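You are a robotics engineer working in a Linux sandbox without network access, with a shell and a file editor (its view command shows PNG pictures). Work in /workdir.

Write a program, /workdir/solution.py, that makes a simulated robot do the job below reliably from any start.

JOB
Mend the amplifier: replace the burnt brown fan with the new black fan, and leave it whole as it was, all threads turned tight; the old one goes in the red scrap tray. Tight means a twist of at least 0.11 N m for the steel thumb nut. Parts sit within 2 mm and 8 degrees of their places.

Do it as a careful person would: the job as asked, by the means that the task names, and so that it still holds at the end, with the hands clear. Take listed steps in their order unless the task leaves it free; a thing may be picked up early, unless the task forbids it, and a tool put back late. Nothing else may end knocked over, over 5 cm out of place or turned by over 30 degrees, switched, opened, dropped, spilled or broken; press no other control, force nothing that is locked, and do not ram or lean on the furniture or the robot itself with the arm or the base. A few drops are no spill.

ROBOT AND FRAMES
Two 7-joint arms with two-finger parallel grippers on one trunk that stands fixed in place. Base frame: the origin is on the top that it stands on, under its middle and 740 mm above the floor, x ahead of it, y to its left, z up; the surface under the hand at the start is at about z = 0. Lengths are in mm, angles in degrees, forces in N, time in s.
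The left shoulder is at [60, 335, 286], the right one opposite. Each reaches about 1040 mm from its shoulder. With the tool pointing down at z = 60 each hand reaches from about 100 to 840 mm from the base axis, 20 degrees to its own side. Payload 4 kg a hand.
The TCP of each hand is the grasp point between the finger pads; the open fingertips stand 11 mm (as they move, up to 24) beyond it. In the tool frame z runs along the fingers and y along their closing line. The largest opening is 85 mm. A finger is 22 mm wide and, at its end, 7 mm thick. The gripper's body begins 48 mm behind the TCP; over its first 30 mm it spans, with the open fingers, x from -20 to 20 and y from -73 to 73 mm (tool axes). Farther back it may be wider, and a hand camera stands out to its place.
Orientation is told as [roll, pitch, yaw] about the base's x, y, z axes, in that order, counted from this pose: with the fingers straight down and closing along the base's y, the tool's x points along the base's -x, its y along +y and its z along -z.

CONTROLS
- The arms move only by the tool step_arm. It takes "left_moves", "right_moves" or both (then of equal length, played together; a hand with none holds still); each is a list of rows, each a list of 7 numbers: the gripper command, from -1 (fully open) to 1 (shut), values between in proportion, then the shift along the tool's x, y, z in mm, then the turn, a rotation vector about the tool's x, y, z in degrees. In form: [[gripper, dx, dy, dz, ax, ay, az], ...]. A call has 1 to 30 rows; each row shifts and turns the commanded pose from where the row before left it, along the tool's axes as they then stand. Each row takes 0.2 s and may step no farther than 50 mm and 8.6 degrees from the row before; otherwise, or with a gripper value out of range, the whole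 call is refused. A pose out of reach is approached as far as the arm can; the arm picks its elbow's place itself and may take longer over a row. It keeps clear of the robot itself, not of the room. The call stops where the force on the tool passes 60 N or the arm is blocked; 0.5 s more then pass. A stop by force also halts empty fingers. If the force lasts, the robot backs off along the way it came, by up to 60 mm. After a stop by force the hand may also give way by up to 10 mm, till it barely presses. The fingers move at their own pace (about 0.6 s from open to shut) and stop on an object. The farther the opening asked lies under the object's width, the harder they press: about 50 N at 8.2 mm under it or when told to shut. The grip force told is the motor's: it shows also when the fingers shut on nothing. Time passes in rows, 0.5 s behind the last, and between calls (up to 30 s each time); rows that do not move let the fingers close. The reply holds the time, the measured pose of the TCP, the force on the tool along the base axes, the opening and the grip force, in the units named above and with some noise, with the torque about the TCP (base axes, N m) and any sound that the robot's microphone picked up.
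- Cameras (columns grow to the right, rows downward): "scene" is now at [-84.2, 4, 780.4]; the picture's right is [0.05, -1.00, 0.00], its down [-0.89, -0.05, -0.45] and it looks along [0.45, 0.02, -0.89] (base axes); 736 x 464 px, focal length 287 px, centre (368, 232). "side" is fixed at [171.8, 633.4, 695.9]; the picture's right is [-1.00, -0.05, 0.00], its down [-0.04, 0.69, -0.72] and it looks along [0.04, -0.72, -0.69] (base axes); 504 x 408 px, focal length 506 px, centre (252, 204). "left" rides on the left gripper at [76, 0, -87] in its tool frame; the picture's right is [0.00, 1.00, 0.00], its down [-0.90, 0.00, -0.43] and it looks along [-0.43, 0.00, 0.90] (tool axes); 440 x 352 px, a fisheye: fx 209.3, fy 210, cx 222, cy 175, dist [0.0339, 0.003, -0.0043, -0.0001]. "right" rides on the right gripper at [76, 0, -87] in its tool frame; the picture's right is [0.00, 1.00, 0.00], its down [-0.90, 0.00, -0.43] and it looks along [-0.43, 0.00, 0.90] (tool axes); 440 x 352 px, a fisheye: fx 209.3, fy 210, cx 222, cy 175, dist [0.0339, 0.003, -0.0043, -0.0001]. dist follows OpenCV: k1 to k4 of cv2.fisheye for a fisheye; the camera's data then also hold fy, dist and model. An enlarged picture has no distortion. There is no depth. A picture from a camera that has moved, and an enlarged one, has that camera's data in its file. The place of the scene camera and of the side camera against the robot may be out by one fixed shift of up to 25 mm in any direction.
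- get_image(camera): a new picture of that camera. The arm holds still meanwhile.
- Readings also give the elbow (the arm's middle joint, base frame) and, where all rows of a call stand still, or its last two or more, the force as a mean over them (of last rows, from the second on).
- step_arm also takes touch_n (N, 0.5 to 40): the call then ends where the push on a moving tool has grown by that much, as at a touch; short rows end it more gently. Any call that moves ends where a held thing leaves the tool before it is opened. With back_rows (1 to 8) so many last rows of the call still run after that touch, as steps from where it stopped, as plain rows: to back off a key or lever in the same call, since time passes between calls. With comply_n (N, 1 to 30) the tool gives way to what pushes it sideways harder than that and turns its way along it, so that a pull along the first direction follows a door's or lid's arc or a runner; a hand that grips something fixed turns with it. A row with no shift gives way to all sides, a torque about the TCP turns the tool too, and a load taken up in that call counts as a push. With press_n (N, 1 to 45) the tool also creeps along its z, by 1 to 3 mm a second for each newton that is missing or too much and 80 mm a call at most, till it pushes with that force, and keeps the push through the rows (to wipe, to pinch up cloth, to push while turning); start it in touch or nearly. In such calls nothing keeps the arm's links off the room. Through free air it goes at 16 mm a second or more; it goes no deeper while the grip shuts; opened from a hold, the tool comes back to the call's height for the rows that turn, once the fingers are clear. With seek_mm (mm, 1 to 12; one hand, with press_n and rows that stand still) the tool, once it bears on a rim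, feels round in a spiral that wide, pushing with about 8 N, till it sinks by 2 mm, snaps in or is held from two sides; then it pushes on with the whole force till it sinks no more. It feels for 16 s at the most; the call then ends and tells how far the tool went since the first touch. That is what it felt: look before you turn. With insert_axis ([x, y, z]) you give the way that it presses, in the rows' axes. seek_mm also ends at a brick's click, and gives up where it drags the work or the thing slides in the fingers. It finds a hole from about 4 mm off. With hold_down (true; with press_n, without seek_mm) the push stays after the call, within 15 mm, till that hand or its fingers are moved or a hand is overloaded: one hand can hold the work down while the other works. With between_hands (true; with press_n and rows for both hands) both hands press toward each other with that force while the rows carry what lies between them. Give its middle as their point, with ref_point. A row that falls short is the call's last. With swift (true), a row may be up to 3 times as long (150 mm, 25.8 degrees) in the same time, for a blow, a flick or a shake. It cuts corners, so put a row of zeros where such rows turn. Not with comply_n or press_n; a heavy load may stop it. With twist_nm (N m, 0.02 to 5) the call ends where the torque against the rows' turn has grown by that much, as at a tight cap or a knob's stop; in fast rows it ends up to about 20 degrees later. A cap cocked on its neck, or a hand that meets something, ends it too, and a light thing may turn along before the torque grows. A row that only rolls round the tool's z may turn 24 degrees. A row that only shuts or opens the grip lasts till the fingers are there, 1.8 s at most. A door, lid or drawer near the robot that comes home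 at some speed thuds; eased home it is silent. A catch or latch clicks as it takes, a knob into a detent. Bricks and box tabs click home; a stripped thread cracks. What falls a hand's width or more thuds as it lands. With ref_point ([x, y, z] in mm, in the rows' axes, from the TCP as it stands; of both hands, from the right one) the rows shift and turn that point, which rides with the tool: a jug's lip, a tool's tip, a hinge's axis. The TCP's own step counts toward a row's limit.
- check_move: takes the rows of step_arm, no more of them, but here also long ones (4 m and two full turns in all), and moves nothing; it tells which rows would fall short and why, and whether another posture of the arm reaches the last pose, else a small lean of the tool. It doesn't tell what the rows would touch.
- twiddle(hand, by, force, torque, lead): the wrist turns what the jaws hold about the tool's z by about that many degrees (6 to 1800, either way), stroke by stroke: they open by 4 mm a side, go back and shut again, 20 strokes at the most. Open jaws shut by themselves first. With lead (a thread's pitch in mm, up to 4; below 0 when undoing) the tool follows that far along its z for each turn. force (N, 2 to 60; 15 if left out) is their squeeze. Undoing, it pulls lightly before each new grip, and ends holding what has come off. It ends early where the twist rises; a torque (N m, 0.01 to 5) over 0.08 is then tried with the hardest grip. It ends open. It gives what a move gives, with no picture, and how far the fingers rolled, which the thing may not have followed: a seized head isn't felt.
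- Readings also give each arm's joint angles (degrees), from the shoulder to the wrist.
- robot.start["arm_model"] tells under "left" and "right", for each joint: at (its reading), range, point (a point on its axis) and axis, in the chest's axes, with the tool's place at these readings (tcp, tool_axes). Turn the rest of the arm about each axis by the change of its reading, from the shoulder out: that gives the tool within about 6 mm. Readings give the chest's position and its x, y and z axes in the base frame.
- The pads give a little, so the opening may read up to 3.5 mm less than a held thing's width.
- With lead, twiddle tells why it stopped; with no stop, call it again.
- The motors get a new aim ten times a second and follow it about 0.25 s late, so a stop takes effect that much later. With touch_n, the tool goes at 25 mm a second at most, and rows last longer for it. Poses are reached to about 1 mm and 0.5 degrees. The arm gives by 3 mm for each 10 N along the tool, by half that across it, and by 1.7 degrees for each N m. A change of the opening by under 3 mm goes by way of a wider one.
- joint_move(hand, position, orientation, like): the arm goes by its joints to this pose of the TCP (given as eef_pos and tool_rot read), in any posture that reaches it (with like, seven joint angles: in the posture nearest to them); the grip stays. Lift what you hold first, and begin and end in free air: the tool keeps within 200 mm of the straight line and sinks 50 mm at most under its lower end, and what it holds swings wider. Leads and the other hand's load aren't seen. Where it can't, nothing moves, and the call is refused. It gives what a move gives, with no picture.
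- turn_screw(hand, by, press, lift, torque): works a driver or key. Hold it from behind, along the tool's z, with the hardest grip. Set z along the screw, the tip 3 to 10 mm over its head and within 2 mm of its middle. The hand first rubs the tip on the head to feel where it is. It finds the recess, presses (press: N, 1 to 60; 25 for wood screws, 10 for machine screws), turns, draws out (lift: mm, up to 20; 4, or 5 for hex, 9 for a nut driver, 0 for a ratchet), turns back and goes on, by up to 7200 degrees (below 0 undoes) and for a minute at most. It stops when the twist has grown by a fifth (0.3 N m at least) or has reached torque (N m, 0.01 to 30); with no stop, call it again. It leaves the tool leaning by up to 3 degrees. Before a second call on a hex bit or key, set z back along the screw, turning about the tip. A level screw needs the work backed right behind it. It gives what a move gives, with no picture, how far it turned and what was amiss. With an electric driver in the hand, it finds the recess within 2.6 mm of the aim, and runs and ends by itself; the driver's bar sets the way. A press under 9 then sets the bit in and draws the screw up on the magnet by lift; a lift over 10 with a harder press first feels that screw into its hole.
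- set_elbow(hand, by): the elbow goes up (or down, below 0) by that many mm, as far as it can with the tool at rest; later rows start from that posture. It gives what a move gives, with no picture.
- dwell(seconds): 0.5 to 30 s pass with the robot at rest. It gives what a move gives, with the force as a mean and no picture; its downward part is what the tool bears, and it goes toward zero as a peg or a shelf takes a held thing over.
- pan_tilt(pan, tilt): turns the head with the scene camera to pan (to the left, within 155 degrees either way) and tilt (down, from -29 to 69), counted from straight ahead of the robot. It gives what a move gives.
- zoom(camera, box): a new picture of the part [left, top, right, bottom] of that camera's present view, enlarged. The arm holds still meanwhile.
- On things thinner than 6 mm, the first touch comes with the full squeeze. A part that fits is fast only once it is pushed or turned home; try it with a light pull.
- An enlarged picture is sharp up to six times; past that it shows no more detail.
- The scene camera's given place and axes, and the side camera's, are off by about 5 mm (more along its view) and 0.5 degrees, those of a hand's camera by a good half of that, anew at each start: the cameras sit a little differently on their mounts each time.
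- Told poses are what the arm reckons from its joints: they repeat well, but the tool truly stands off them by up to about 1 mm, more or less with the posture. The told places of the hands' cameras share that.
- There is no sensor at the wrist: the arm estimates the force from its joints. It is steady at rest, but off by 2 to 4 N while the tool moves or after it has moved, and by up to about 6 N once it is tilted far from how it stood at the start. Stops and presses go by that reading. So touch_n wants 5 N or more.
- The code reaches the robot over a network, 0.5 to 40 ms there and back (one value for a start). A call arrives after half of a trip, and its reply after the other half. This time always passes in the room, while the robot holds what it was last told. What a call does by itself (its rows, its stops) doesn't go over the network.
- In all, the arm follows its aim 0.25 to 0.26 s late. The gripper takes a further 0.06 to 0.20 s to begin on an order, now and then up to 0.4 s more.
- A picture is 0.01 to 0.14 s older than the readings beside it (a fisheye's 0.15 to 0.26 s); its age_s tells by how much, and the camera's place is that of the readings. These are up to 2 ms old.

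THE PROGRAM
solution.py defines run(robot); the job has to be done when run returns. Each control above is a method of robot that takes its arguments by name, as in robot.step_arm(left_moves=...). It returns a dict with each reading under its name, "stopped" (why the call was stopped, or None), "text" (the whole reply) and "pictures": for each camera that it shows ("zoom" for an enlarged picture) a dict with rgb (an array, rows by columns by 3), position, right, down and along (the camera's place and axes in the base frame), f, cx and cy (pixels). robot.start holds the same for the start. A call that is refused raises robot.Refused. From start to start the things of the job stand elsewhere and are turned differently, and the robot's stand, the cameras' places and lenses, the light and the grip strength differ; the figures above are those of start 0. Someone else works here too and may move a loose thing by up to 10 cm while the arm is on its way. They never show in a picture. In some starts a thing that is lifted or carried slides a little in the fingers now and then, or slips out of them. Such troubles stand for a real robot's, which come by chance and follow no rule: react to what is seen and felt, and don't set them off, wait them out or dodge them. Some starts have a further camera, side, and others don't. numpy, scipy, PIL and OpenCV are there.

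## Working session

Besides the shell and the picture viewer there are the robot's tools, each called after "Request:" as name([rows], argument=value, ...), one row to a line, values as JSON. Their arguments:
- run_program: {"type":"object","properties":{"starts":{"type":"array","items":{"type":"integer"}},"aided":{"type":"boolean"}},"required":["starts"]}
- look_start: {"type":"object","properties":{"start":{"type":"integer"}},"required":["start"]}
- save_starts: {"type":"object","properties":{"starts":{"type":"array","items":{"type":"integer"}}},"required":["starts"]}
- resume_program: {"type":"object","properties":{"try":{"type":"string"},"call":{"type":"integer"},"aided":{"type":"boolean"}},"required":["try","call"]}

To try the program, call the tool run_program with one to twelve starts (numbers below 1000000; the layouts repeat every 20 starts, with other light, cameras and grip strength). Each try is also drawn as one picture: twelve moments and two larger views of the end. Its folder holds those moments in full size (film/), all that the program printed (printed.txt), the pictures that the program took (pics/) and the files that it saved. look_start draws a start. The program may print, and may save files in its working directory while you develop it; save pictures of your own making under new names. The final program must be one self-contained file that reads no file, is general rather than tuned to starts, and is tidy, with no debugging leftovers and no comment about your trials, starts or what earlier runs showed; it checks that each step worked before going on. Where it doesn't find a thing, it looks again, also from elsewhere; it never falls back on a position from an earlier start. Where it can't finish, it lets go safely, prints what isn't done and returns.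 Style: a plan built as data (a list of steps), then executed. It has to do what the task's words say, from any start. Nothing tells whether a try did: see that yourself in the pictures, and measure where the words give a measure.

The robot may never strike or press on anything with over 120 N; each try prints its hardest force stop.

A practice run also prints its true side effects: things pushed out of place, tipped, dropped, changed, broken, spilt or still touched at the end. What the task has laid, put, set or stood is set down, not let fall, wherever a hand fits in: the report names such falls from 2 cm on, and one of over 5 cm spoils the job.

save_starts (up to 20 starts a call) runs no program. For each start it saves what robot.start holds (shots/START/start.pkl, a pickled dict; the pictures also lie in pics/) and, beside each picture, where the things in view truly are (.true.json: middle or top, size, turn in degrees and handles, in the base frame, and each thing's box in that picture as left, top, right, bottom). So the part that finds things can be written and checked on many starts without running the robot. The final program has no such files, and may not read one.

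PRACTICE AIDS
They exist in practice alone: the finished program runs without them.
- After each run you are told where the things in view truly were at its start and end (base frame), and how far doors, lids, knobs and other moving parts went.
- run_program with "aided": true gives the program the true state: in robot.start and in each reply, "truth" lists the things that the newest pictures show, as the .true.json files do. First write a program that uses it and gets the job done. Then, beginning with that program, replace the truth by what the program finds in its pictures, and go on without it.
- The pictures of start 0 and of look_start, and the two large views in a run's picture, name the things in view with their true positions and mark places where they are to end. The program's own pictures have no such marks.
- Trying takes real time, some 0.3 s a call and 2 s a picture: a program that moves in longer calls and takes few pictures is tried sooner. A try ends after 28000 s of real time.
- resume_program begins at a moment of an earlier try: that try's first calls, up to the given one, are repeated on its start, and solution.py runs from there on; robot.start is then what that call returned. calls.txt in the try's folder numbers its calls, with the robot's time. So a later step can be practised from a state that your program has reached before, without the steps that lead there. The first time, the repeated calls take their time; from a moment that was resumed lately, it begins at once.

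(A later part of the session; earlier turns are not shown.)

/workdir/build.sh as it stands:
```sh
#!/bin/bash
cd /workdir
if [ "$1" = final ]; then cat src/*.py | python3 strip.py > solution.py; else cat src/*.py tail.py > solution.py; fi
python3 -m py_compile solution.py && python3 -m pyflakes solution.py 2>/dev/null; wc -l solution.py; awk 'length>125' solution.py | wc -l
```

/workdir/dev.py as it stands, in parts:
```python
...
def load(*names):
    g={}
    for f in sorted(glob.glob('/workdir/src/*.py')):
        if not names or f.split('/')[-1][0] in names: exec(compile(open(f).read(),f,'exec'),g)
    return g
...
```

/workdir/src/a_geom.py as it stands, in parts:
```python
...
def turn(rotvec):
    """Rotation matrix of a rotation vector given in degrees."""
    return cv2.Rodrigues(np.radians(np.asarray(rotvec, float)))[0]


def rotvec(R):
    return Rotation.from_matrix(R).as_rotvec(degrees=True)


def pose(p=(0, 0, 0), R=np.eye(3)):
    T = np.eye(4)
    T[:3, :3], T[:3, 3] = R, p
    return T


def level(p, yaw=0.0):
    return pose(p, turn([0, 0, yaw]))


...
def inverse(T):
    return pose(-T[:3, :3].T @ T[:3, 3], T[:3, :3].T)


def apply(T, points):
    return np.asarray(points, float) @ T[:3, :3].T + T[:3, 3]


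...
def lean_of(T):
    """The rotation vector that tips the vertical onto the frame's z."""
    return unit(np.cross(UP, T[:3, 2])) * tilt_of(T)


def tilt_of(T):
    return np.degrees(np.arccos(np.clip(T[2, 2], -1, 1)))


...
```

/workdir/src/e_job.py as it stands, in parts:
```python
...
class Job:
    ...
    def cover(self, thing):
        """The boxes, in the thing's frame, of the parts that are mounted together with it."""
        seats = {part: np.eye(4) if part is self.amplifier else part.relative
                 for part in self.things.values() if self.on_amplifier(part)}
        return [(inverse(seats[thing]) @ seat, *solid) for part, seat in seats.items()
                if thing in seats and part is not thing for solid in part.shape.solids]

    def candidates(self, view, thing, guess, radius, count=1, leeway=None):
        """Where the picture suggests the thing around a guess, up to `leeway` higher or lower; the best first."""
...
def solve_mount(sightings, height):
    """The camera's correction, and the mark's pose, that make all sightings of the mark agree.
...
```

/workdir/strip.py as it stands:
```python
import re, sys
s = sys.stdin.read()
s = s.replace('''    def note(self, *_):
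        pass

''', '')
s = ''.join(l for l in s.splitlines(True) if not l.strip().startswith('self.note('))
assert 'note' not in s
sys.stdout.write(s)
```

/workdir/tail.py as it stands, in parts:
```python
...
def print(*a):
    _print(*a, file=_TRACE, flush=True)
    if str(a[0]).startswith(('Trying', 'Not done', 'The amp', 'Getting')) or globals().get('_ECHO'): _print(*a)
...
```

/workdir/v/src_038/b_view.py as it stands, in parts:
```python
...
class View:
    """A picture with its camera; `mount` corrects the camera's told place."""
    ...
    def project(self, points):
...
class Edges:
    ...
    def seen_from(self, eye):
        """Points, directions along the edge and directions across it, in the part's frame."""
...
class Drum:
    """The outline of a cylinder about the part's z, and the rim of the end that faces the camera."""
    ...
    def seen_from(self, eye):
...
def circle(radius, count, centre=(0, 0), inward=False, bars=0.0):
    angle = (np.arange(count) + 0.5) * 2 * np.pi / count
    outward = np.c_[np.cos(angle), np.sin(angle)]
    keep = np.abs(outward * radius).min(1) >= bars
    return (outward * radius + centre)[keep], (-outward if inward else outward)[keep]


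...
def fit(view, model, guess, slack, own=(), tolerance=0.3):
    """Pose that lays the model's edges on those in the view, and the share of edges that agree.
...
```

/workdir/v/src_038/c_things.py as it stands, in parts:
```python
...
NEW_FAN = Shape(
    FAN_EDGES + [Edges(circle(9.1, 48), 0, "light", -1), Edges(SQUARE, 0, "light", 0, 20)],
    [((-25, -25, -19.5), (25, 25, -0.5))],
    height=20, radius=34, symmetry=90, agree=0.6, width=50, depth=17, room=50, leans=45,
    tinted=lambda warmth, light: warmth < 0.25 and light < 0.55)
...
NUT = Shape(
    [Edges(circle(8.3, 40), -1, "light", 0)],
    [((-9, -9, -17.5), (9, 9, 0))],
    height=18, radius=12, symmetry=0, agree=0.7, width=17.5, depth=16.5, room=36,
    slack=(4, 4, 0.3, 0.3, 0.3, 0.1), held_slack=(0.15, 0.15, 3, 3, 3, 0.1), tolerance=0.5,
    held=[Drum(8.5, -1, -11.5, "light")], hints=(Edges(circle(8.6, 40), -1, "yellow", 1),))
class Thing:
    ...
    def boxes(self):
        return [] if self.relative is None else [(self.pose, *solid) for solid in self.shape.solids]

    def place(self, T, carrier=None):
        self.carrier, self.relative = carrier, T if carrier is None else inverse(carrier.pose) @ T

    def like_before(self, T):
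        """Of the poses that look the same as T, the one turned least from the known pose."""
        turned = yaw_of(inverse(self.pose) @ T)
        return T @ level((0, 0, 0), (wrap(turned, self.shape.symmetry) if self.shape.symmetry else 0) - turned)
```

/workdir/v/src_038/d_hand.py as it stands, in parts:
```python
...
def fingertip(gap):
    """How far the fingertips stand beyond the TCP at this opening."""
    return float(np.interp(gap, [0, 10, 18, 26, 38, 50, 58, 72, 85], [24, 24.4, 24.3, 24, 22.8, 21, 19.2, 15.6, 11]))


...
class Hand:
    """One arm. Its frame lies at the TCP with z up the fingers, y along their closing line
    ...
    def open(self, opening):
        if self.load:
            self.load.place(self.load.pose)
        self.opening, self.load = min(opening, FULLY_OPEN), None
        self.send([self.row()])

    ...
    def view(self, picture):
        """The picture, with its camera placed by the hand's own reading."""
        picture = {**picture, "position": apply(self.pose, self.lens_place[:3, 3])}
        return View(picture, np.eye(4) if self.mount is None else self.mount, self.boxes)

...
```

View /workdir/runs/038_start88/film.png

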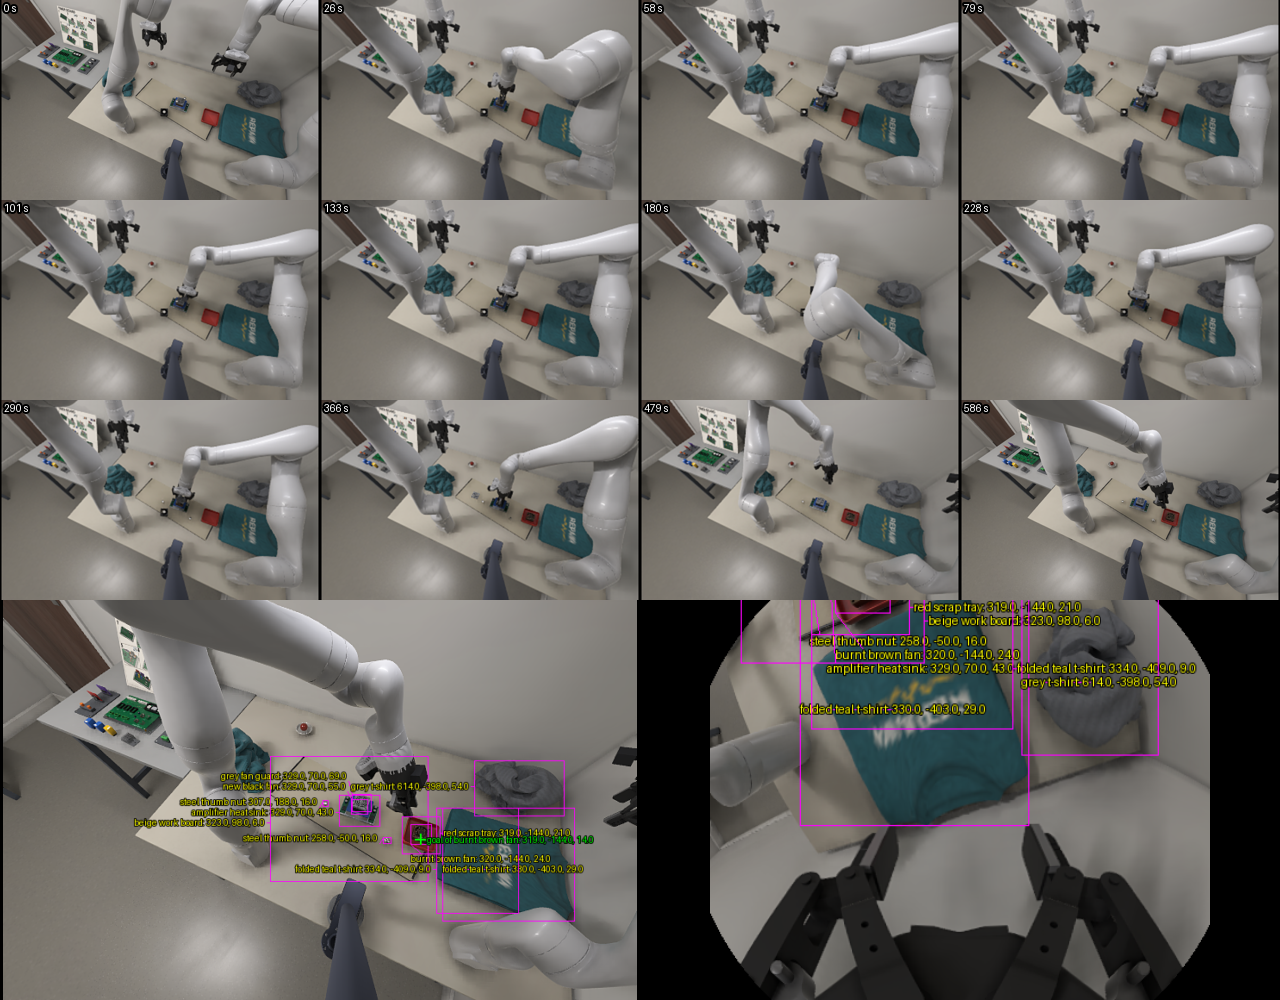

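View /workdir/runs/038_start95/film.png

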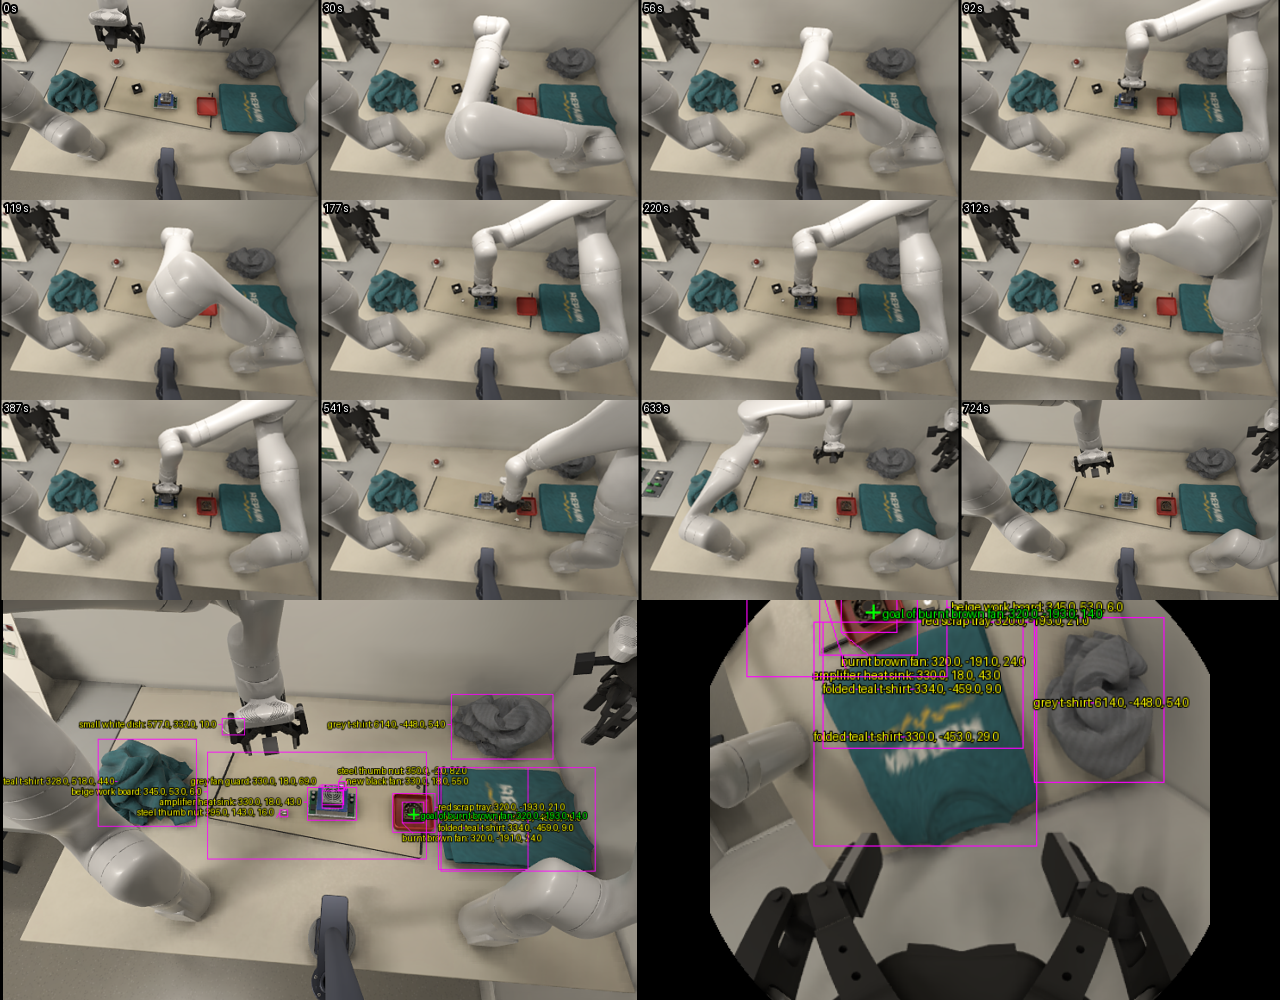

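```bash
cd /workdir; cat > mont2.py <<'E'
import sys, cv2, numpy as np, glob
run,cols,size=sys.argv[1],int(sys.argv[2]),int(sys.argv[3])
ims=[]
for n in sys.argv[4:]:
    f=glob.glob(f'runs/{run}/pics/{int(n):03d}_*.png')[0]; im=cv2.imread(f)
    s=size/max(im.shape[:2]); im=cv2.resize(im,None,fx=s,fy=s,interpolation=cv2.INTER_AREA); o=np.zeros((size,size,3),np.uint8); o[:im.shape[0],:im.shape[1]]=im[:size,:size]
    cv2.putText(o,n,(4,18),0,0.6,(0,255,255),2); ims.append(o)
while len(ims)%cols: ims.append(ims[0]*0)
cv2.imwrite('/tmp/m.png',np.vstack([np.hstack(ims[i:i+cols]) for i in range(0,len(ims),cols)]))
E
ls runs/038_start88/pics | grep png | tail -52 | head -32 | tr '\n' ' '; python3 mont2.py 038_start88 4 320 $(ls runs/038_start88/pics | grep png | tail -29 | head -12 | cut -c1-3); cp /tmp/m.png /tmp/m88.png;  python3 mont2.py 038_start95 5 260 393 409 412 415 420 427 429 432 438 441 444 519 523 526 529 532 535 546 547 561 565 568 571 577 587; ./build.sh
```

```text
222_zoom.png 227_zoom.png 228_zoom.png 241_zoom.png 245_zoom.png 250_zoom.png 258_zoom.png 259_zoom.png 269_zoom.png 270_zoom.png 273_zoom.png 278_zoom.png 285_zoom.png 288_right.png 295_zoom.png 297_zoom.png 300_zoom.png 303_zoom.png 306_zoom.png 309_zoom.png 315_zoom.png 322_zoom.png 323_zoom.png 334_zoom.png 335_zoom.png 339_zoom.png 356_zoom.png 357_zoom.png 358_zoom.png 359_left.png 370_zoom.png 371_zoom.png 1542 solution.py
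9
```

View /tmp/m88.png

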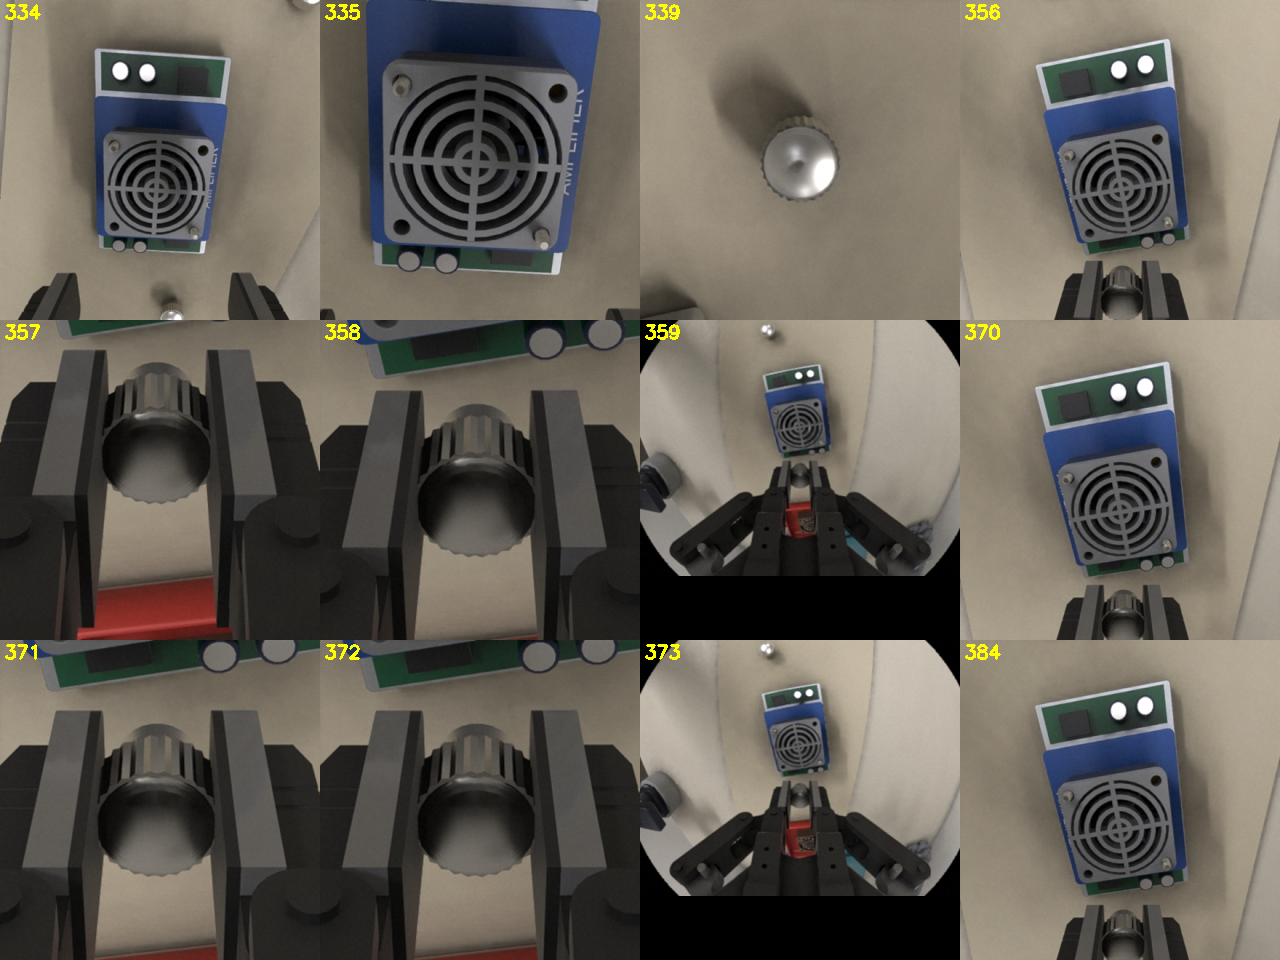

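View /tmp/m.png

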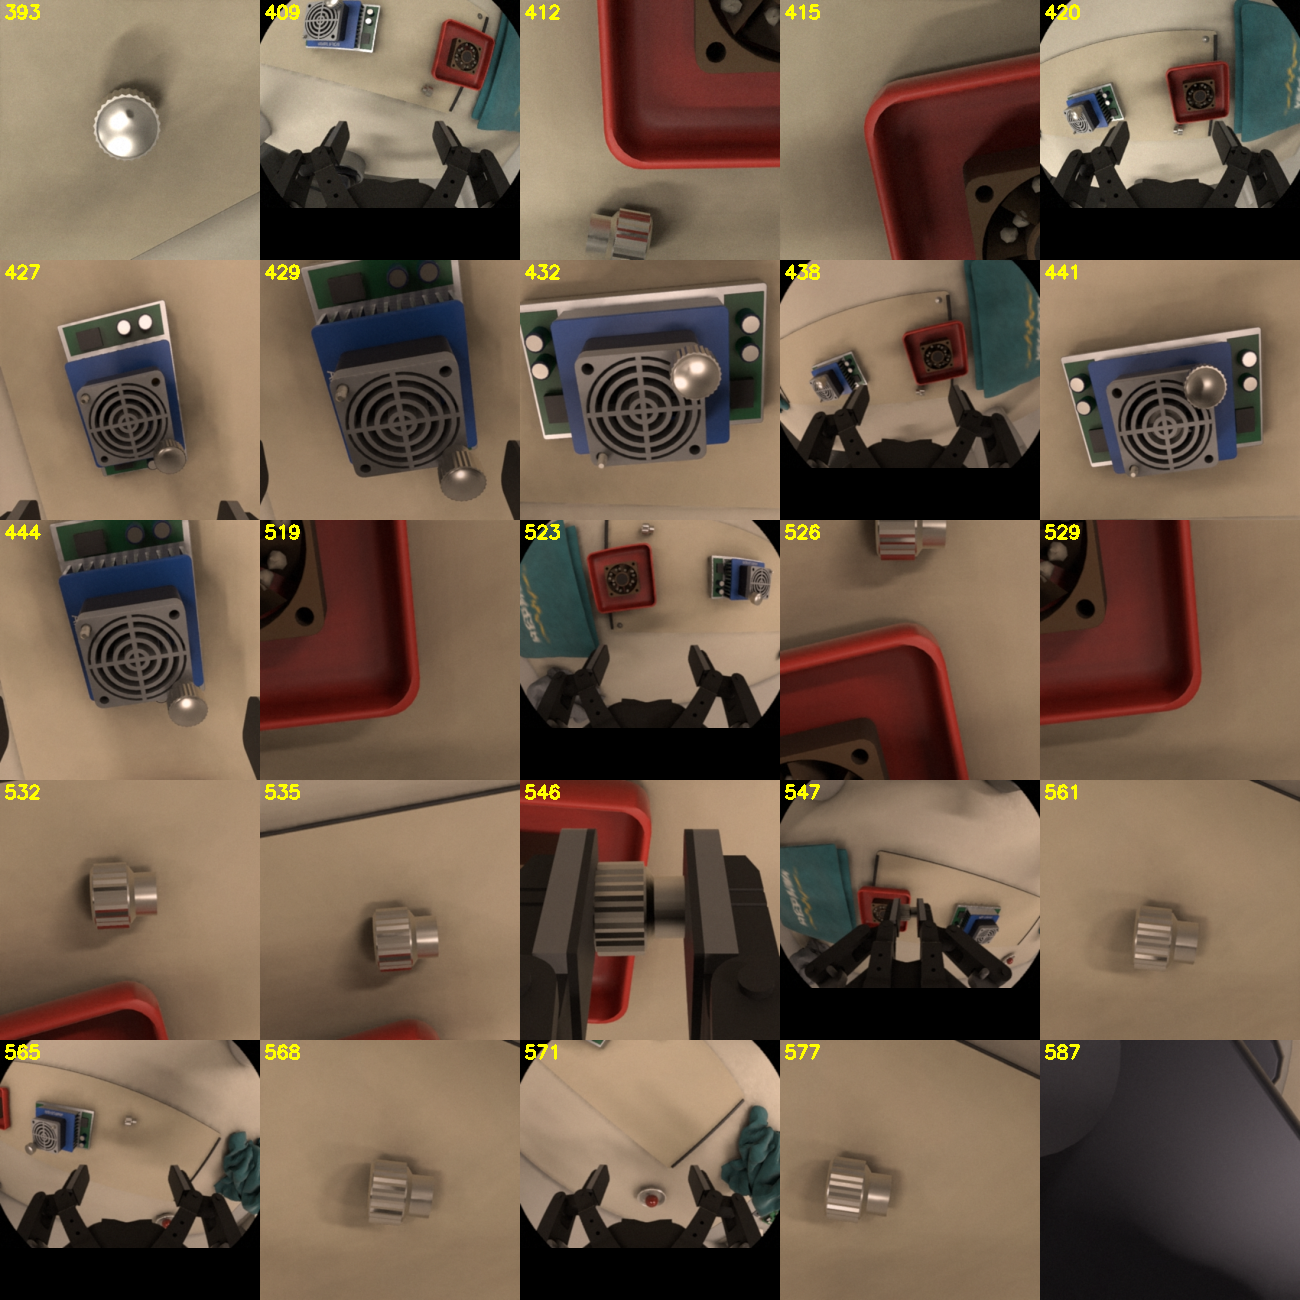

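Request:
run_program(starts=[88,95], aided=true)

```text
start 88: the program ran to its end; ended at 723 s after 438 calls; force stops 0; side effects: none; picture: runs/039_start88/film.png
truly, at the start (base frame, mm): new black fan middle [234.0, 147.0, 17.0], turned -69.0 degrees; grey fan guard middle [329.0, 70.0, 69.0], turned -90.0 degrees; steel thumb nut middle [309.0, 90.0, 82.0], turned -90.0 degrees; steel thumb nut middle [349.0, 50.0, 82.0], turned -90.0 degrees; burnt brown fan middle [329.0, 70.0, 55.0], turned -90.0 degrees; red scrap tray top [319.0, -145.0, 14.0], turned -90.0 degrees; red trackball ball middle [612.0, 415.0, 24.0], turned -15.0 degrees; red scrap tray middle [319.0, -144.0, 21.0], turned -90.0 degrees; small white dish middle [612.0, 415.0, 10.0], turned -15.0 degrees; amplifier heat sink middle [329.0, 70.0, 43.0], turned -90.0 degrees; beige work board middle [323.0, 98.0, 6.0], turned -101.0 degrees; teal t-shirt middle [328.0, 568.0, 44.0], its own corners (two of the hem, then the upper outer ends) [[235.0, 560.0, 3.0], [339.0, 586.0, 2.0], [248.0, 442.0, 12.0], [260.0, 627.0, 1.0]], the middle of its top edge [438.0, 536.0, 4.0], 12% lying open; grey t-shirt middle [614.0, -398.0, 54.0], its own corners (two of the hem, then the upper outer ends) [[697.0, -437.0, 2.0], [673.0, -419.0, 2.0], [703.0, -350.0, 26.0], [692.0, -357.0, 1.0]], the middle of its top edge [584.0, -388.0, 88.0], 10% lying open; folded teal t-shirt middle [330.0, -403.0, 29.0], turned -179.0 degrees; folded teal t-shirt middle [334.0, -409.0, 9.0], turned 179.0 degrees
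truly, at the end (base frame, mm): new black fan middle [323.0, 69.0, 55.0], turned -94.0 degrees; grey fan guard middle [323.0, 69.0, 69.0], turned -94.0 degrees; steel thumb nut middle [305.0, 90.0, 82.0], turned 98.0 degrees; steel thumb nut middle [342.0, 47.0, 82.0], turned 119.0 degrees; burnt brown fan middle [320.0, -142.0, 24.0], turned 180.0 degrees; red scrap tray top [320.0, -143.0, 14.0], turned -90.0 degrees; red scrap tray middle [320.0, -142.0, 21.0], turned -90.0 degrees; amplifier heat sink middle [324.0, 69.0, 43.0], turned -94.0 degrees; teal t-shirt middle [328.0, 568.0, 44.0], its own corners (two of the hem, then the upper outer ends) [[235.0, 560.0, 3.0], [339.0, 586.0, 2.0], [248.0, 442.0, 12.0], [260.0, 627.0, 1.0]], the middle of its top edge [438.0, 536.0, 4.0], 12% lying open; beige work board middle [324.0, 99.0, 6.0], turned -101.0 degrees; folded teal t-shirt middle [330.0, -403.0, 29.0], turned -179.0 degrees; folded teal t-shirt middle [334.0, -409.0, 9.0], turned 179.0 degrees; red trackball ball middle [612.0, 415.0, 24.0], turned -15.0 degrees; small white dish middle [612.0, 415.0, 10.0], turned -15.0 degrees
The amplifier is mended.

start 95: the program ran to its end; ended at 703 s after 448 calls; force stops 0; side effects: none; picture: runs/039_start95/film.png
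truly, at the start (base frame, mm): new black fan middle [400.0, 183.0, 17.0], turned -155.0 degrees; grey fan guard middle [329.0, 20.0, 69.0], turned -90.0 degrees; steel thumb nut middle [309.0, 40.0, 82.0], turned -90.0 degrees; steel thumb nut middle [349.0, 0.0, 82.0], turned -90.0 degrees; burnt brown fan middle [329.0, 20.0, 55.0], turned -90.0 degrees; red scrap tray top [319.0, -195.0, 14.0], turned -90.0 degrees; red scrap tray middle [319.0, -194.0, 21.0], turned -90.0 degrees; amplifier heat sink middle [329.0, 20.0, 43.0], turned -90.0 degrees; beige work board middle [345.0, 52.0, 6.0], turned -97.0 degrees; folded teal t-shirt middle [330.0, -453.0, 29.0], turned -179.0 degrees
truly, at the end (base frame, mm): new black fan middle [326.0, 19.0, 55.0], turned 177.0 degrees; grey fan guard middle [326.0, 19.0, 69.0], turned -93.0 degrees; steel thumb nut middle [307.0, 40.0, 82.0], turned 119.0 degrees; steel thumb nut middle [345.0, -2.0, 82.0], turned 158.0 degrees; burnt brown fan middle [320.0, -192.0, 24.0], turned 179.0 degrees; red scrap tray top [320.0, -193.0, 14.0], turned -90.0 degrees; red scrap tray middle [320.0, -192.0, 21.0], turned -90.0 degrees; amplifier heat sink middle [326.0, 19.0, 43.0], turned -94.0 degrees; teal t-shirt middle [328.0, 518.0, 44.0], its own corners (two of the hem, then the upper outer ends) [[235.0, 510.0, 3.0], [339.0, 536.0, 2.0], [248.0, 392.0, 12.0], [260.0, 577.0, 1.0]], the middle of its top edge [438.0, 486.0, 4.0], 12% lying open; beige work board middle [345.0, 53.0, 6.0], turned -97.0 degrees; folded teal t-shirt middle [330.0, -453.0, 29.0], turned -179.0 degrees; folded teal t-shirt middle [334.0, -459.0, 9.0], turned 179.0 degrees; red trackball ball middle [577.0, 332.0, 24.0], turned -12.0 degrees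; small white dish middle [577.0, 332.0, 10.0], turned -12.0 degrees
Trying to put the guard back: the guard is no longer where it was.
The amplifier is mended.
```

```bash
cd /workdir; cat src/*.py > /tmp/lib.py; cat runs/038_start88/pics/357_zoom.json; cat > off.py <<'E'
import sys, json, glob, pickle, numpy as np, cv2
exec(''.join(open(f).read() for f in sorted(glob.glob('/workdir/src/*.py'))))
np.set_printoptions(precision=2, suppress=True, linewidth=200)
def pic(run,n):
    f=glob.glob(f'/workdir/runs/{run}/pics/{n:03d}_*.png')[0]; j=json.load(open(f[:-3]+'json'))
    j['rgb']=cv2.imread(f)[...,::-1].copy(); return j
def draw(view,model,T,im=None,col=(0,255,0),s=2):
    if im is None: im=cv2.resize(np.clip(view.rgb,0,255).astype(np.uint8),None,fx=s,fy=s)
    eye=apply(inverse(T),view.eye)
    for e in model:
        for p in view.project(apply(T,e.seen_from(eye)[0])): cv2.circle(im,tuple(int(round(v)) for v in (p+0.5)*s-0.5),2,col,-1)
    return im
E
for r in runs/031_start* runs/039_start* runs/029_start*; do grep 'nut HELD' $r/trace.txt | awk '{printf "%s ", $7}'; done; echo; grep -h 'nut HELD' runs/039_start*/trace.txt | cut -c1-220
```

```text
{"position": [336.0, 115.4, 216.7], "right": [0.9892, -0.1468, -0.0016], "down": [-0.1322, -0.8955, 0.4248], "along": [-0.0638, -0.42, -0.9053], "f": 1130.7, "cx": 225.6, "cy": -59.5, "age_s": 0.199}1.00 0.91 0.96 0.96 0.98 0.80 0.88 0.82 0.93 0.80 0.82 0.80 0.94 0.91 0.83 0.93 0.96 1.00 0.93 0.98 0.87 0.98 0.96 0.98 0.91 0.90 0.80 0.75 0.85 0.96 0.90 0.98 1.00 0.94 0.93 0.89 0.85 0.96 0.98 0.93 0.98 1.00 0.98 0.96 0.84 0.98 0.98 0.93 0.89 0.96 0.98 0.98 0.92 0.96 1.00 1.00 0.89 0.93 1.00 0.92 0.82 0.96 0.96 0.96 0.88 1.00 0.98 0.98 0.87 0.91 1.00 0.96 0.85 0.93 0.98 0.92 0.90 0.98 0.96 
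  #71 149s first nut HELD score 0.90 at [349.28  50.2  120.83] yaw 3.1 tilt 0.4 inhand [-1.2   0.13 -8.67] [0.05 0.16] ERR [ 0.23  0.23 -1.17] yaw 7.1 (true tilt 0)
  #132 269s second nut HELD score 0.80 at [313.1   89.39 118.05] yaw 9.5 tilt 0.9 inhand [  2.19  -0.3  -11.95] [ 0.35 -0.74] ERR [ 3.21  0.48 -3.95] yaw 14.5 (true tilt 0)
  #281 428s first nut HELD score 0.75 at [360.09  71.74 122.14] yaw 93.4 tilt 0.7 inhand [ 0.34  0.01 -7.46] [ 0.12 -0.28] ERR [ 0.19 -0.24 -0.86] yaw 6.4 (true tilt 1)
  #365 586s second nut HELD score 0.85 at [358.34  72.56 122.69] yaw -86.0 tilt 0.2 inhand [-0.39  0.01 -8.51] [0.13 0.02] ERR [ 0.37 -0.45 -0.31] yaw -16.0 (true tilt 0)
  #72 140s first nut HELD score 0.96 at [348.44   1.78 122.11] yaw -1.1 tilt 0.3 inhand [-0.79 -0.13 -8.19] [ 0.01 -0.12] ERR [ 1.48 -0.21 -0.89] yaw 6.9 (true tilt 0)
  #132 256s second nut HELD score 0.90 at [311.38  37.97 122.76] yaw 6.2 tilt 0.6 inhand [ 1.23  0.07 -7.23] [-0.24  0.08] ERR [ 0.33 -0.1   0.76] yaw 9.2 (true tilt 1)
  #296 428s first nut HELD score 0.98 at [359.63  19.7  124.12] yaw 90.0 tilt 0.1 inhand [ 0.11 -0.   -6.78] [0.1  0.09] ERR [-0.35 -0.29  1.12] yaw 7.0 (true tilt 0)
  #378 575s second nut HELD score 1.00 at [360.52  20.58 123.44] yaw -90.1 tilt 0.3 inhand [-0.41 -0.   -6.76] [0.08 0.45] ERR [-0.52 -0.42  1.44] yaw -20.1 (true tilt 0)
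```

```bash
cd /workdir; cat > t13.py <<'E'
from off import *
run='038_start88'
start=pickle.load(open('shots/8/start.pkl','rb'))
class R: pass
r=R(); r.start=start
hand=Hand(r,'left'); job=Job(r)
job.amplifier.place(level((329,70,45),2)); job.old_fan.carrier=None; job.old_fan.place(level((320,-144,34)))
for n in job.nuts+[job.guard]: n.place(level((0,0,0)))
job.new_fan.carrier,job.new_fan.relative=job.amplifier,job.new_fan.seat
S=[]
for n in (297,300,303,306):
    v=View(pic(run,n)); G=job.candidates(v,job.new_fan,job.new_fan.pose,22,1)[0][1]
    T,s=fit(v,NEW_FAN.edges,G,NEW_FAN.slack,job.cover(job.new_fan)); T=job.new_fan.like_before(T); print(n,s,T[:3,3]); S.append((v.told,inverse(v.camera)@T))
mount,_=solve_mount(S,65); print(mount[:3,3],rotvec(mount[:3,:3])); pickle.dump((mount,hand.lens_place),open('/tmp/m88.pkl','wb'))
ims=[]
for n in (357,358,371):
    p=pic(run,n); v=View(p,mount); H=v.told@inverse(hand.lens_place)
    hand.reading={'left_eef_pos':H[:3,3],'left_tool_rot':Rotation.from_matrix(H[:3,:3]).as_euler('xyz',degrees=True),'left_finger_gap':17.5}
    v=View(p,mount,hand.boxes)
    before=H@level((0,0,NUT.depth-fingertip(17.5)))
    im=draw(v,NUT.held,before,s=1)
    if n==357:
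      for tip in (0,-10,10,-20,20):
        for down in (0,3,6,-3,9):
            g=before@pose((0,0,-down),turn((0,tip,0)))
            T,s=fit(v,NUT.held,g,NUT.held_slack,(),0.5); d=inverse(H)@T; print(tip,down,round(s,2),d[:3,3],lean_of(d)[:2])
    T,s=fit(v,NUT.held,before,NUT.held_slack,(),0.5); ims.append(draw(v,NUT.held,T,im,(255,0,0)  ,1))
cv2.imwrite('/tmp/o.png',np.hstack(ims)[...,::-1])
E
python3 t13.py
```

```text
297 0.9246231155778895 [326.79  69.29  60.48]
300 0.945273631840796 [327.    70.97  60.85]
303 0.9356435643564357 [328.88  69.7   60.76]
306 0.8855721393034826 [327.88  68.02  60.71]
[ 1.07  2.23 -3.99] [0.2  0.06 0.05]
0 0 0.78 [-0.   -0.01 -5.48] [-0.45 -0.54]
0 3 0.47 [-0.01 -0.01 -7.97] [-0.07 -0.03]
0 6 0.5 [  0.    -0.   -15.27] [ 0.29 -0.12]
0 -3 0.75 [ 0.   -0.02 -5.09] [-0.37 -0.51]
0 9 0.48 [  0.     0.   -17.35] [0.04 0.02]
-10 0 0.57 [-0. -0. -7.] [-0.19 -9.82]
-10 3 0.6 [-0.   -0.   -9.91] [ 0.07 -9.9 ]
-10 6 0.42 [  0.    -0.   -14.46] [ 0.24 -9.94]
-10 -3 0.45 [ 0.    0.01 -5.22] [  0.22 -10.04]
-10 9 0.44 [  0.     0.   -17.53] [  0.01 -10.02]
10 0 0.72 [-0.   -0.   -6.63] [-0.3   9.97]
10 3 0.7 [-0.01 -0.   -6.74] [-0.39 10.09]
10 6 0.73 [  0.    -0.   -16.43] [0.28 9.68]
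10 -3 0.62 [ 0.    0.   -6.49] [-0.06  9.88]
10 9 0.71 [ -0.    -0.01 -16.72] [ 0.23 10.01]
-20 0 0.55 [ 0.    0.01 -9.19] [  0.38 -19.14]
-20 3 0.6 [-0.    0.01 -9.97] [  0.2  -20.02]
-20 6 0.59 [  0.     0.01 -13.79] [  0.4  -20.88]
-20 -3 0.57 [-0.   -0.01 -3.79] [  0.07 -20.07]
-20 9 0.56 [ -0.     0.   -13.98] [  0.51 -21.1 ]
20 0 0.5 [-0.    0.   -7.08] [ 0.19 19.94]
20 3 0.5 [-0.   -0.01 -8.54] [ 0.06 20.43]
20 6 0.52 [  0.    -0.   -13.99] [ 0.18 20.41]
20 -3 0.6 [ 0.    0.   -5.21] [ 0.04 20.02]
20 9 0.67 [  0.     0.01 -18.35] [ 0.07 20.1 ]
```

View /tmp/o.png

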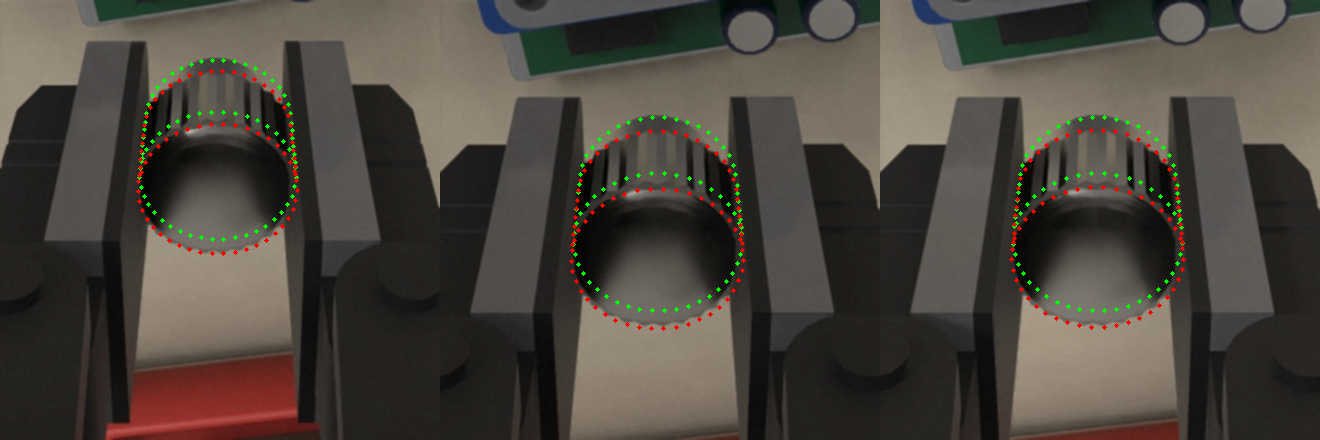

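```bash
cd /workdir; cat > t14.py <<'E'
from off import *
from multiprocessing import Pool
import os
D=[]
for f in sorted(glob.glob('runs/0[2-3][0-9]_start*/log.pkl')):
    try: L=pickle.load(open(f,'rb'))
    except Exception as x: continue
    for e in L:
        if e['name'].endswith('nut') and e['held'] is not None and e['T'] is not None: D.append({**e,'run':f.split('/')[1]})
mount,lp=pickle.load(open('/tmp/m88.pkl','rb'))
for n in (357,358,371,385,398):
    p=pic('038_start88',n); v=View(p); H=v.told@inverse(lp); T=H@level((0,0,-5.5))
    class h: pose=H; gap=17.5
    D.append(dict(run='038_start88',call=n,pic=p,mount=mount,told=v.told,hidden=Hand.boxes.fget(h),held=H,T=T,expected=H@level((0,0,-7.8)),score=.78,truth=None))
pickle.dump(D,open('/tmp/heldnuts.pkl','wb'))
print(len(D),os.cpu_count())
for e in D:
    d=inverse(e['held'])@e['T']; x=inverse(e['held'])@e['expected']
    if tilt_of(d)>2.5 or abs(d[2,3]-x[2,3])>2.6 or abs(d[0,3])>2.5 or e['score']<0.78:
        print(e['run'],e['call'],round(e['score'],2),d[:3,3],lean_of(d)[:2],'exp z %.1f'%x[2,3], e['truth'] and (apply(e['T'],(0,0,-9))-e['truth']['centre'],e['truth']['tilt']))
E
python3 t14.py
```

```text
247 2
021_start22 94 0.8 [ 0.    0.   -9.16] [0.17 9.66] exp z -9.8 (array([-2.2 , -0.27, -0.04]), 0)
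021_start22 102 0.7 [ 0.03 -0.   -9.  ] [-0.06  9.28] exp z -9.2 (array([-2.59,  0.58,  0.72]), 10)
021_start22 110 0.7 [ 0.02  0.   -9.03] [-0.1   8.97] exp z -9.0 (array([-2.56,  0.02,  0.29]), 9)
021_start22 118 0.72 [ 0.    0.   -9.16] [-0.19  8.66] exp z -9.0 (array([-2.41,  0.07,  0.45]), 9)
021_start27 52 0.92 [  0.01   0.01 -12.59] [-0.   -0.34] exp z -9.8 (array([ 2.71,  0.12, -3.29]), 0)
021_start35 93 0.78 [-0.   -0.   -7.18] [0.18 0.06] exp z -9.8 (array([-1.  ,  0.04,  1.72]), 0)
025_start22 129 0.81 [-1.4  -0.63 -7.61] [0.32 9.07] exp z -9.8 (array([-3.13, -0.71,  1.52]), 0)
026_start48 285 0.89 [-0.46 -0.01 -4.96] [ 0.   19.72] exp z -9.6 (array([-4.01, -0.69,  4.88]), 0)
026_start48 286 0.94 [ 0.34  0.24 -8.67] [0.31 0.58] exp z -5.0 (array([-0.3 , -0.16,  0.63]), 0)
028_start63 133 0.88 [  2.26  -0.01 -13.26] [-0.03 -0.86] exp z -9.8 None
028_start71 133 0.97 [ 2.6   0.74 -9.49] [-0.17  0.6 ] exp z -9.8 None
031_start10 131 0.8 [ 1.37 -0.18 -6.73] [0.32 9.22] exp z -7.8 None
039_start88 132 0.8 [  2.19  -0.3  -11.95] [ 0.35 -0.74] exp z -7.8 (array([ 3.21,  0.48, -3.95]), 0)
039_start88 281 0.75 [ 0.34  0.01 -7.46] [ 0.12 -0.28] exp z -7.5 (array([ 0.19, -0.24, -0.86]), 1)
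```

```bash
cd /workdir; cat > t15.py <<'E'
from off import *
from multiprocessing import Pool
D=pickle.load(open('/tmp/heldnuts.pkl','rb'))
D=[e for e in D if e['run'][:3]>='025' and abs((inverse(e['held'])@e['expected'])[2,3]+8)<2.5]
D=[e for e in D if e['run'][:3]>='030']+[e for e in D if e['run'][:3]<'030'][::4]
HEAD=[(np.eye(4),(-6,-6,-11),(6,6,-1.5)),(level((0,0,0),45),(-6,-6,-11),(6,6,-1.5))]
MODELS={'now':(NUT.held,(),0.5),'tight':(NUT.held,(),0.35),
 'neck':([Drum(8.5,-1,-11.5,'light'),Drum(5.9,-17.9,-18,'light')],HEAD,0.5),
 'yellow':([Drum(8.5,-1,-11.5,'light'),Drum(8.5,-1,-11.5,'yellow')],(),0.5)}
def one(e):
    v=View(e['pic'],e['mount'],e['hidden']); v.camera=e['told']@e['mount']; v.eye=v.camera[:3,3]
    H=e['held']; x=inverse(H)@e['expected']; before=H@level(x[:3,3]); out={}
    for name,(m,own,tol) in MODELS.items():
        r=[]
        for tip in (0,-10,10,-20,20):
            for down in (0,3,6,-3,9):
                T,s=fit(v,m,before@pose((0,0,-down),turn((0,tip,0))),(1.0,0.15,3,3,3,0.1) if 0 else NUT.held_slack,own,tol); d=inverse(before)@T
                r.append((s,tilt_of(d),d[2,3]))
        out[name]=np.array(r)
    return out
if __name__=='__main__':
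    with Pool(2) as p: R=p.map(one,D)
    pickle.dump(R,open('/tmp/r15.pkl','wb')); print(len(R))
    for name in MODELS:
        good=np.array([max([s for s,t,z in r[name] if t<3 and abs(z)<3.5],default=0) for r in R]); bad=np.array([max([s for s,t,z in r[name] if t>4 or abs(z)>5],default=0) for r in R])
        print(name,'good pct',np.percentile(good,[0,5,25,50]),'margin',np.percentile(good-bad,[0,5,25,50]))
        for k in (0.005,0.01,0.015):
            pick=[max(r[name],key=lambda a:a[0]-k*(a[1]+abs(a[2]))) for r in R]; print('   k',k,'wrong',sum(t>4 or abs(z)>5 for s,t,z in pick),'low',sum(s<0.65 for s,t,z in pick))
E
time OMP_NUM_THREADS=1 python3 t15.py
```

```text
89
now good pct [0.65 0.77 0.88 0.93] margin [-0.1   0.02  0.07  0.1 ]
   k 0.005 wrong 1 low 0
   k 0.01 wrong 0 low 0
   k 0.015 wrong 0 low 0
tight good pct [0.47 0.71 0.81 0.88] margin [-0.28 -0.03  0.04  0.1 ]
   k 0.005 wrong 1 low 0
   k 0.01 wrong 0 low 0
   k 0.015 wrong 0 low 0
neck good pct [0.56 0.81 0.89 0.92] margin [-0.38 -0.04  0.03  0.08]
   k 0.005 wrong 6 low 0
   k 0.01 wrong 4 low 0
   k 0.015 wrong 1 low 0
yellow good pct [0.49 0.67 0.73 0.78] margin [-0.01  0.02  0.07  0.1 ]
   k 0.005 wrong 0 low 3
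   k 0.01 wrong 0 low 3
   k 0.015 wrong 0 low 3
real	0m46.729s
user	1m25.800s
sys	0m0.206s
```

```bash
cd /workdir; python3 - <<'E'
from off import *
n=0
for f in sorted(glob.glob('runs/0[2-3][0-9]_start*/log.pkl')):
    if f.split('/')[1][:3] in ('030','032','034','035','036','037','022','023','024'): continue
    try: L=pickle.load(open(f,'rb'))
    except Exception: continue
    for e in L:
        if not e['name'].endswith('nut') and e['held'] is not None and e['T'] is not None:
            n+=1; d=inverse(e['held'])@e['T']; x=inverse(e['held'])@e['expected']
            if np.linalg.norm(d[:3,3]-x[:3,3])>3 or np.linalg.norm(lean_of(d)-lean_of(x))>4 or e['score']<0.68:
                print(f.split('/')[1],e['name'],e['call'],round(e['score'],2),d[:3,3]-x[:3,3],(lean_of(d)-lean_of(x))[:2], e['truth'] and (e['truth']['tilt'],round(tilt_of(e['T']))))
print(n)
E
```

```text
021_start35 new fan 192 0.74 [ 0.24  0.45 -3.34] [0.04 0.07] (0, 0)
025_start22 guard 182 0.85 [ 0.02 -0.14 -3.59] [ 0.11 -0.57] (0, 1)
025_start22 guard 364 0.54 [0.28 0.34 0.08] [-0.09 -0.09] (20, 20)
025_start22 guard 365 0.54 [0.3  0.36 0.1 ] [-0.08 -0.11] (20, 20)
025_start25 old fan 487 0.6 [ 0.01 -0.14 -0.44] [-0.27 -2.39] (178, 2)
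025_start25 old fan 488 0.59 [ 0.05 -0.14 -0.44] [-0.26 -2.38] (178, 2)
025_start25 old fan 516 0.65 [ 0.99 -0.24 -6.95] [-0.11  1.45] (178, 2)
025_start25 old fan 517 0.66 [ 0.98 -0.25 -6.95] [-0.12  1.45] (178, 2)
025_start25 old fan 545 0.61 [-0.68 -0.24 -0.03] [-0.19  0.04] (180, 0)
025_start25 old fan 546 0.59 [-0.69 -0.26 -0.03] [-0.19 -0.  ] (180, 0)
025_start25 old fan 574 0.65 [ 0.26 -0.25 -6.26] [-0.14  1.22] (178, 1)
025_start25 old fan 575 0.65 [ 0.26 -0.27 -6.26] [-0.11  1.24] (178, 1)
025_start30 guard 298 0.93 [-0.02 -0.2  -3.96] [ 0.39 -0.13] (0, 0)
026_start22 old fan 187 0.92 [-0.14  0.03 -8.78] [-0.09 -0.17] (0, 0)
026_start25 new fan 224 0.8 [ 0.26 -0.15 -6.37] [0.02 0.66] (1, 0)
026_start30 new fan 218 0.84 [-0.01  0.2  -5.23] [-0.2 -0.7] (0, 1)
026_start48 guard 254 0.92 [ 0.27  0.39 -3.25] [-0.05 -0.62] (1, 1)
029_start77 new fan 223 0.87 [-0.57 -0.06 -7.56] [-0.15 -0.5 ] None
031_start48 new fan 222 0.76 [ 0.21  0.26 -3.79] [-0.16 -1.58] None
031_start48 guard 272 0.92 [ 0.74  0.33 -4.22] [ 0.07 -0.5 ] None
031_start72 new fan 224 0.77 [ 0.78  0.26 -8.2 ] [0.27 0.59] None
253
```

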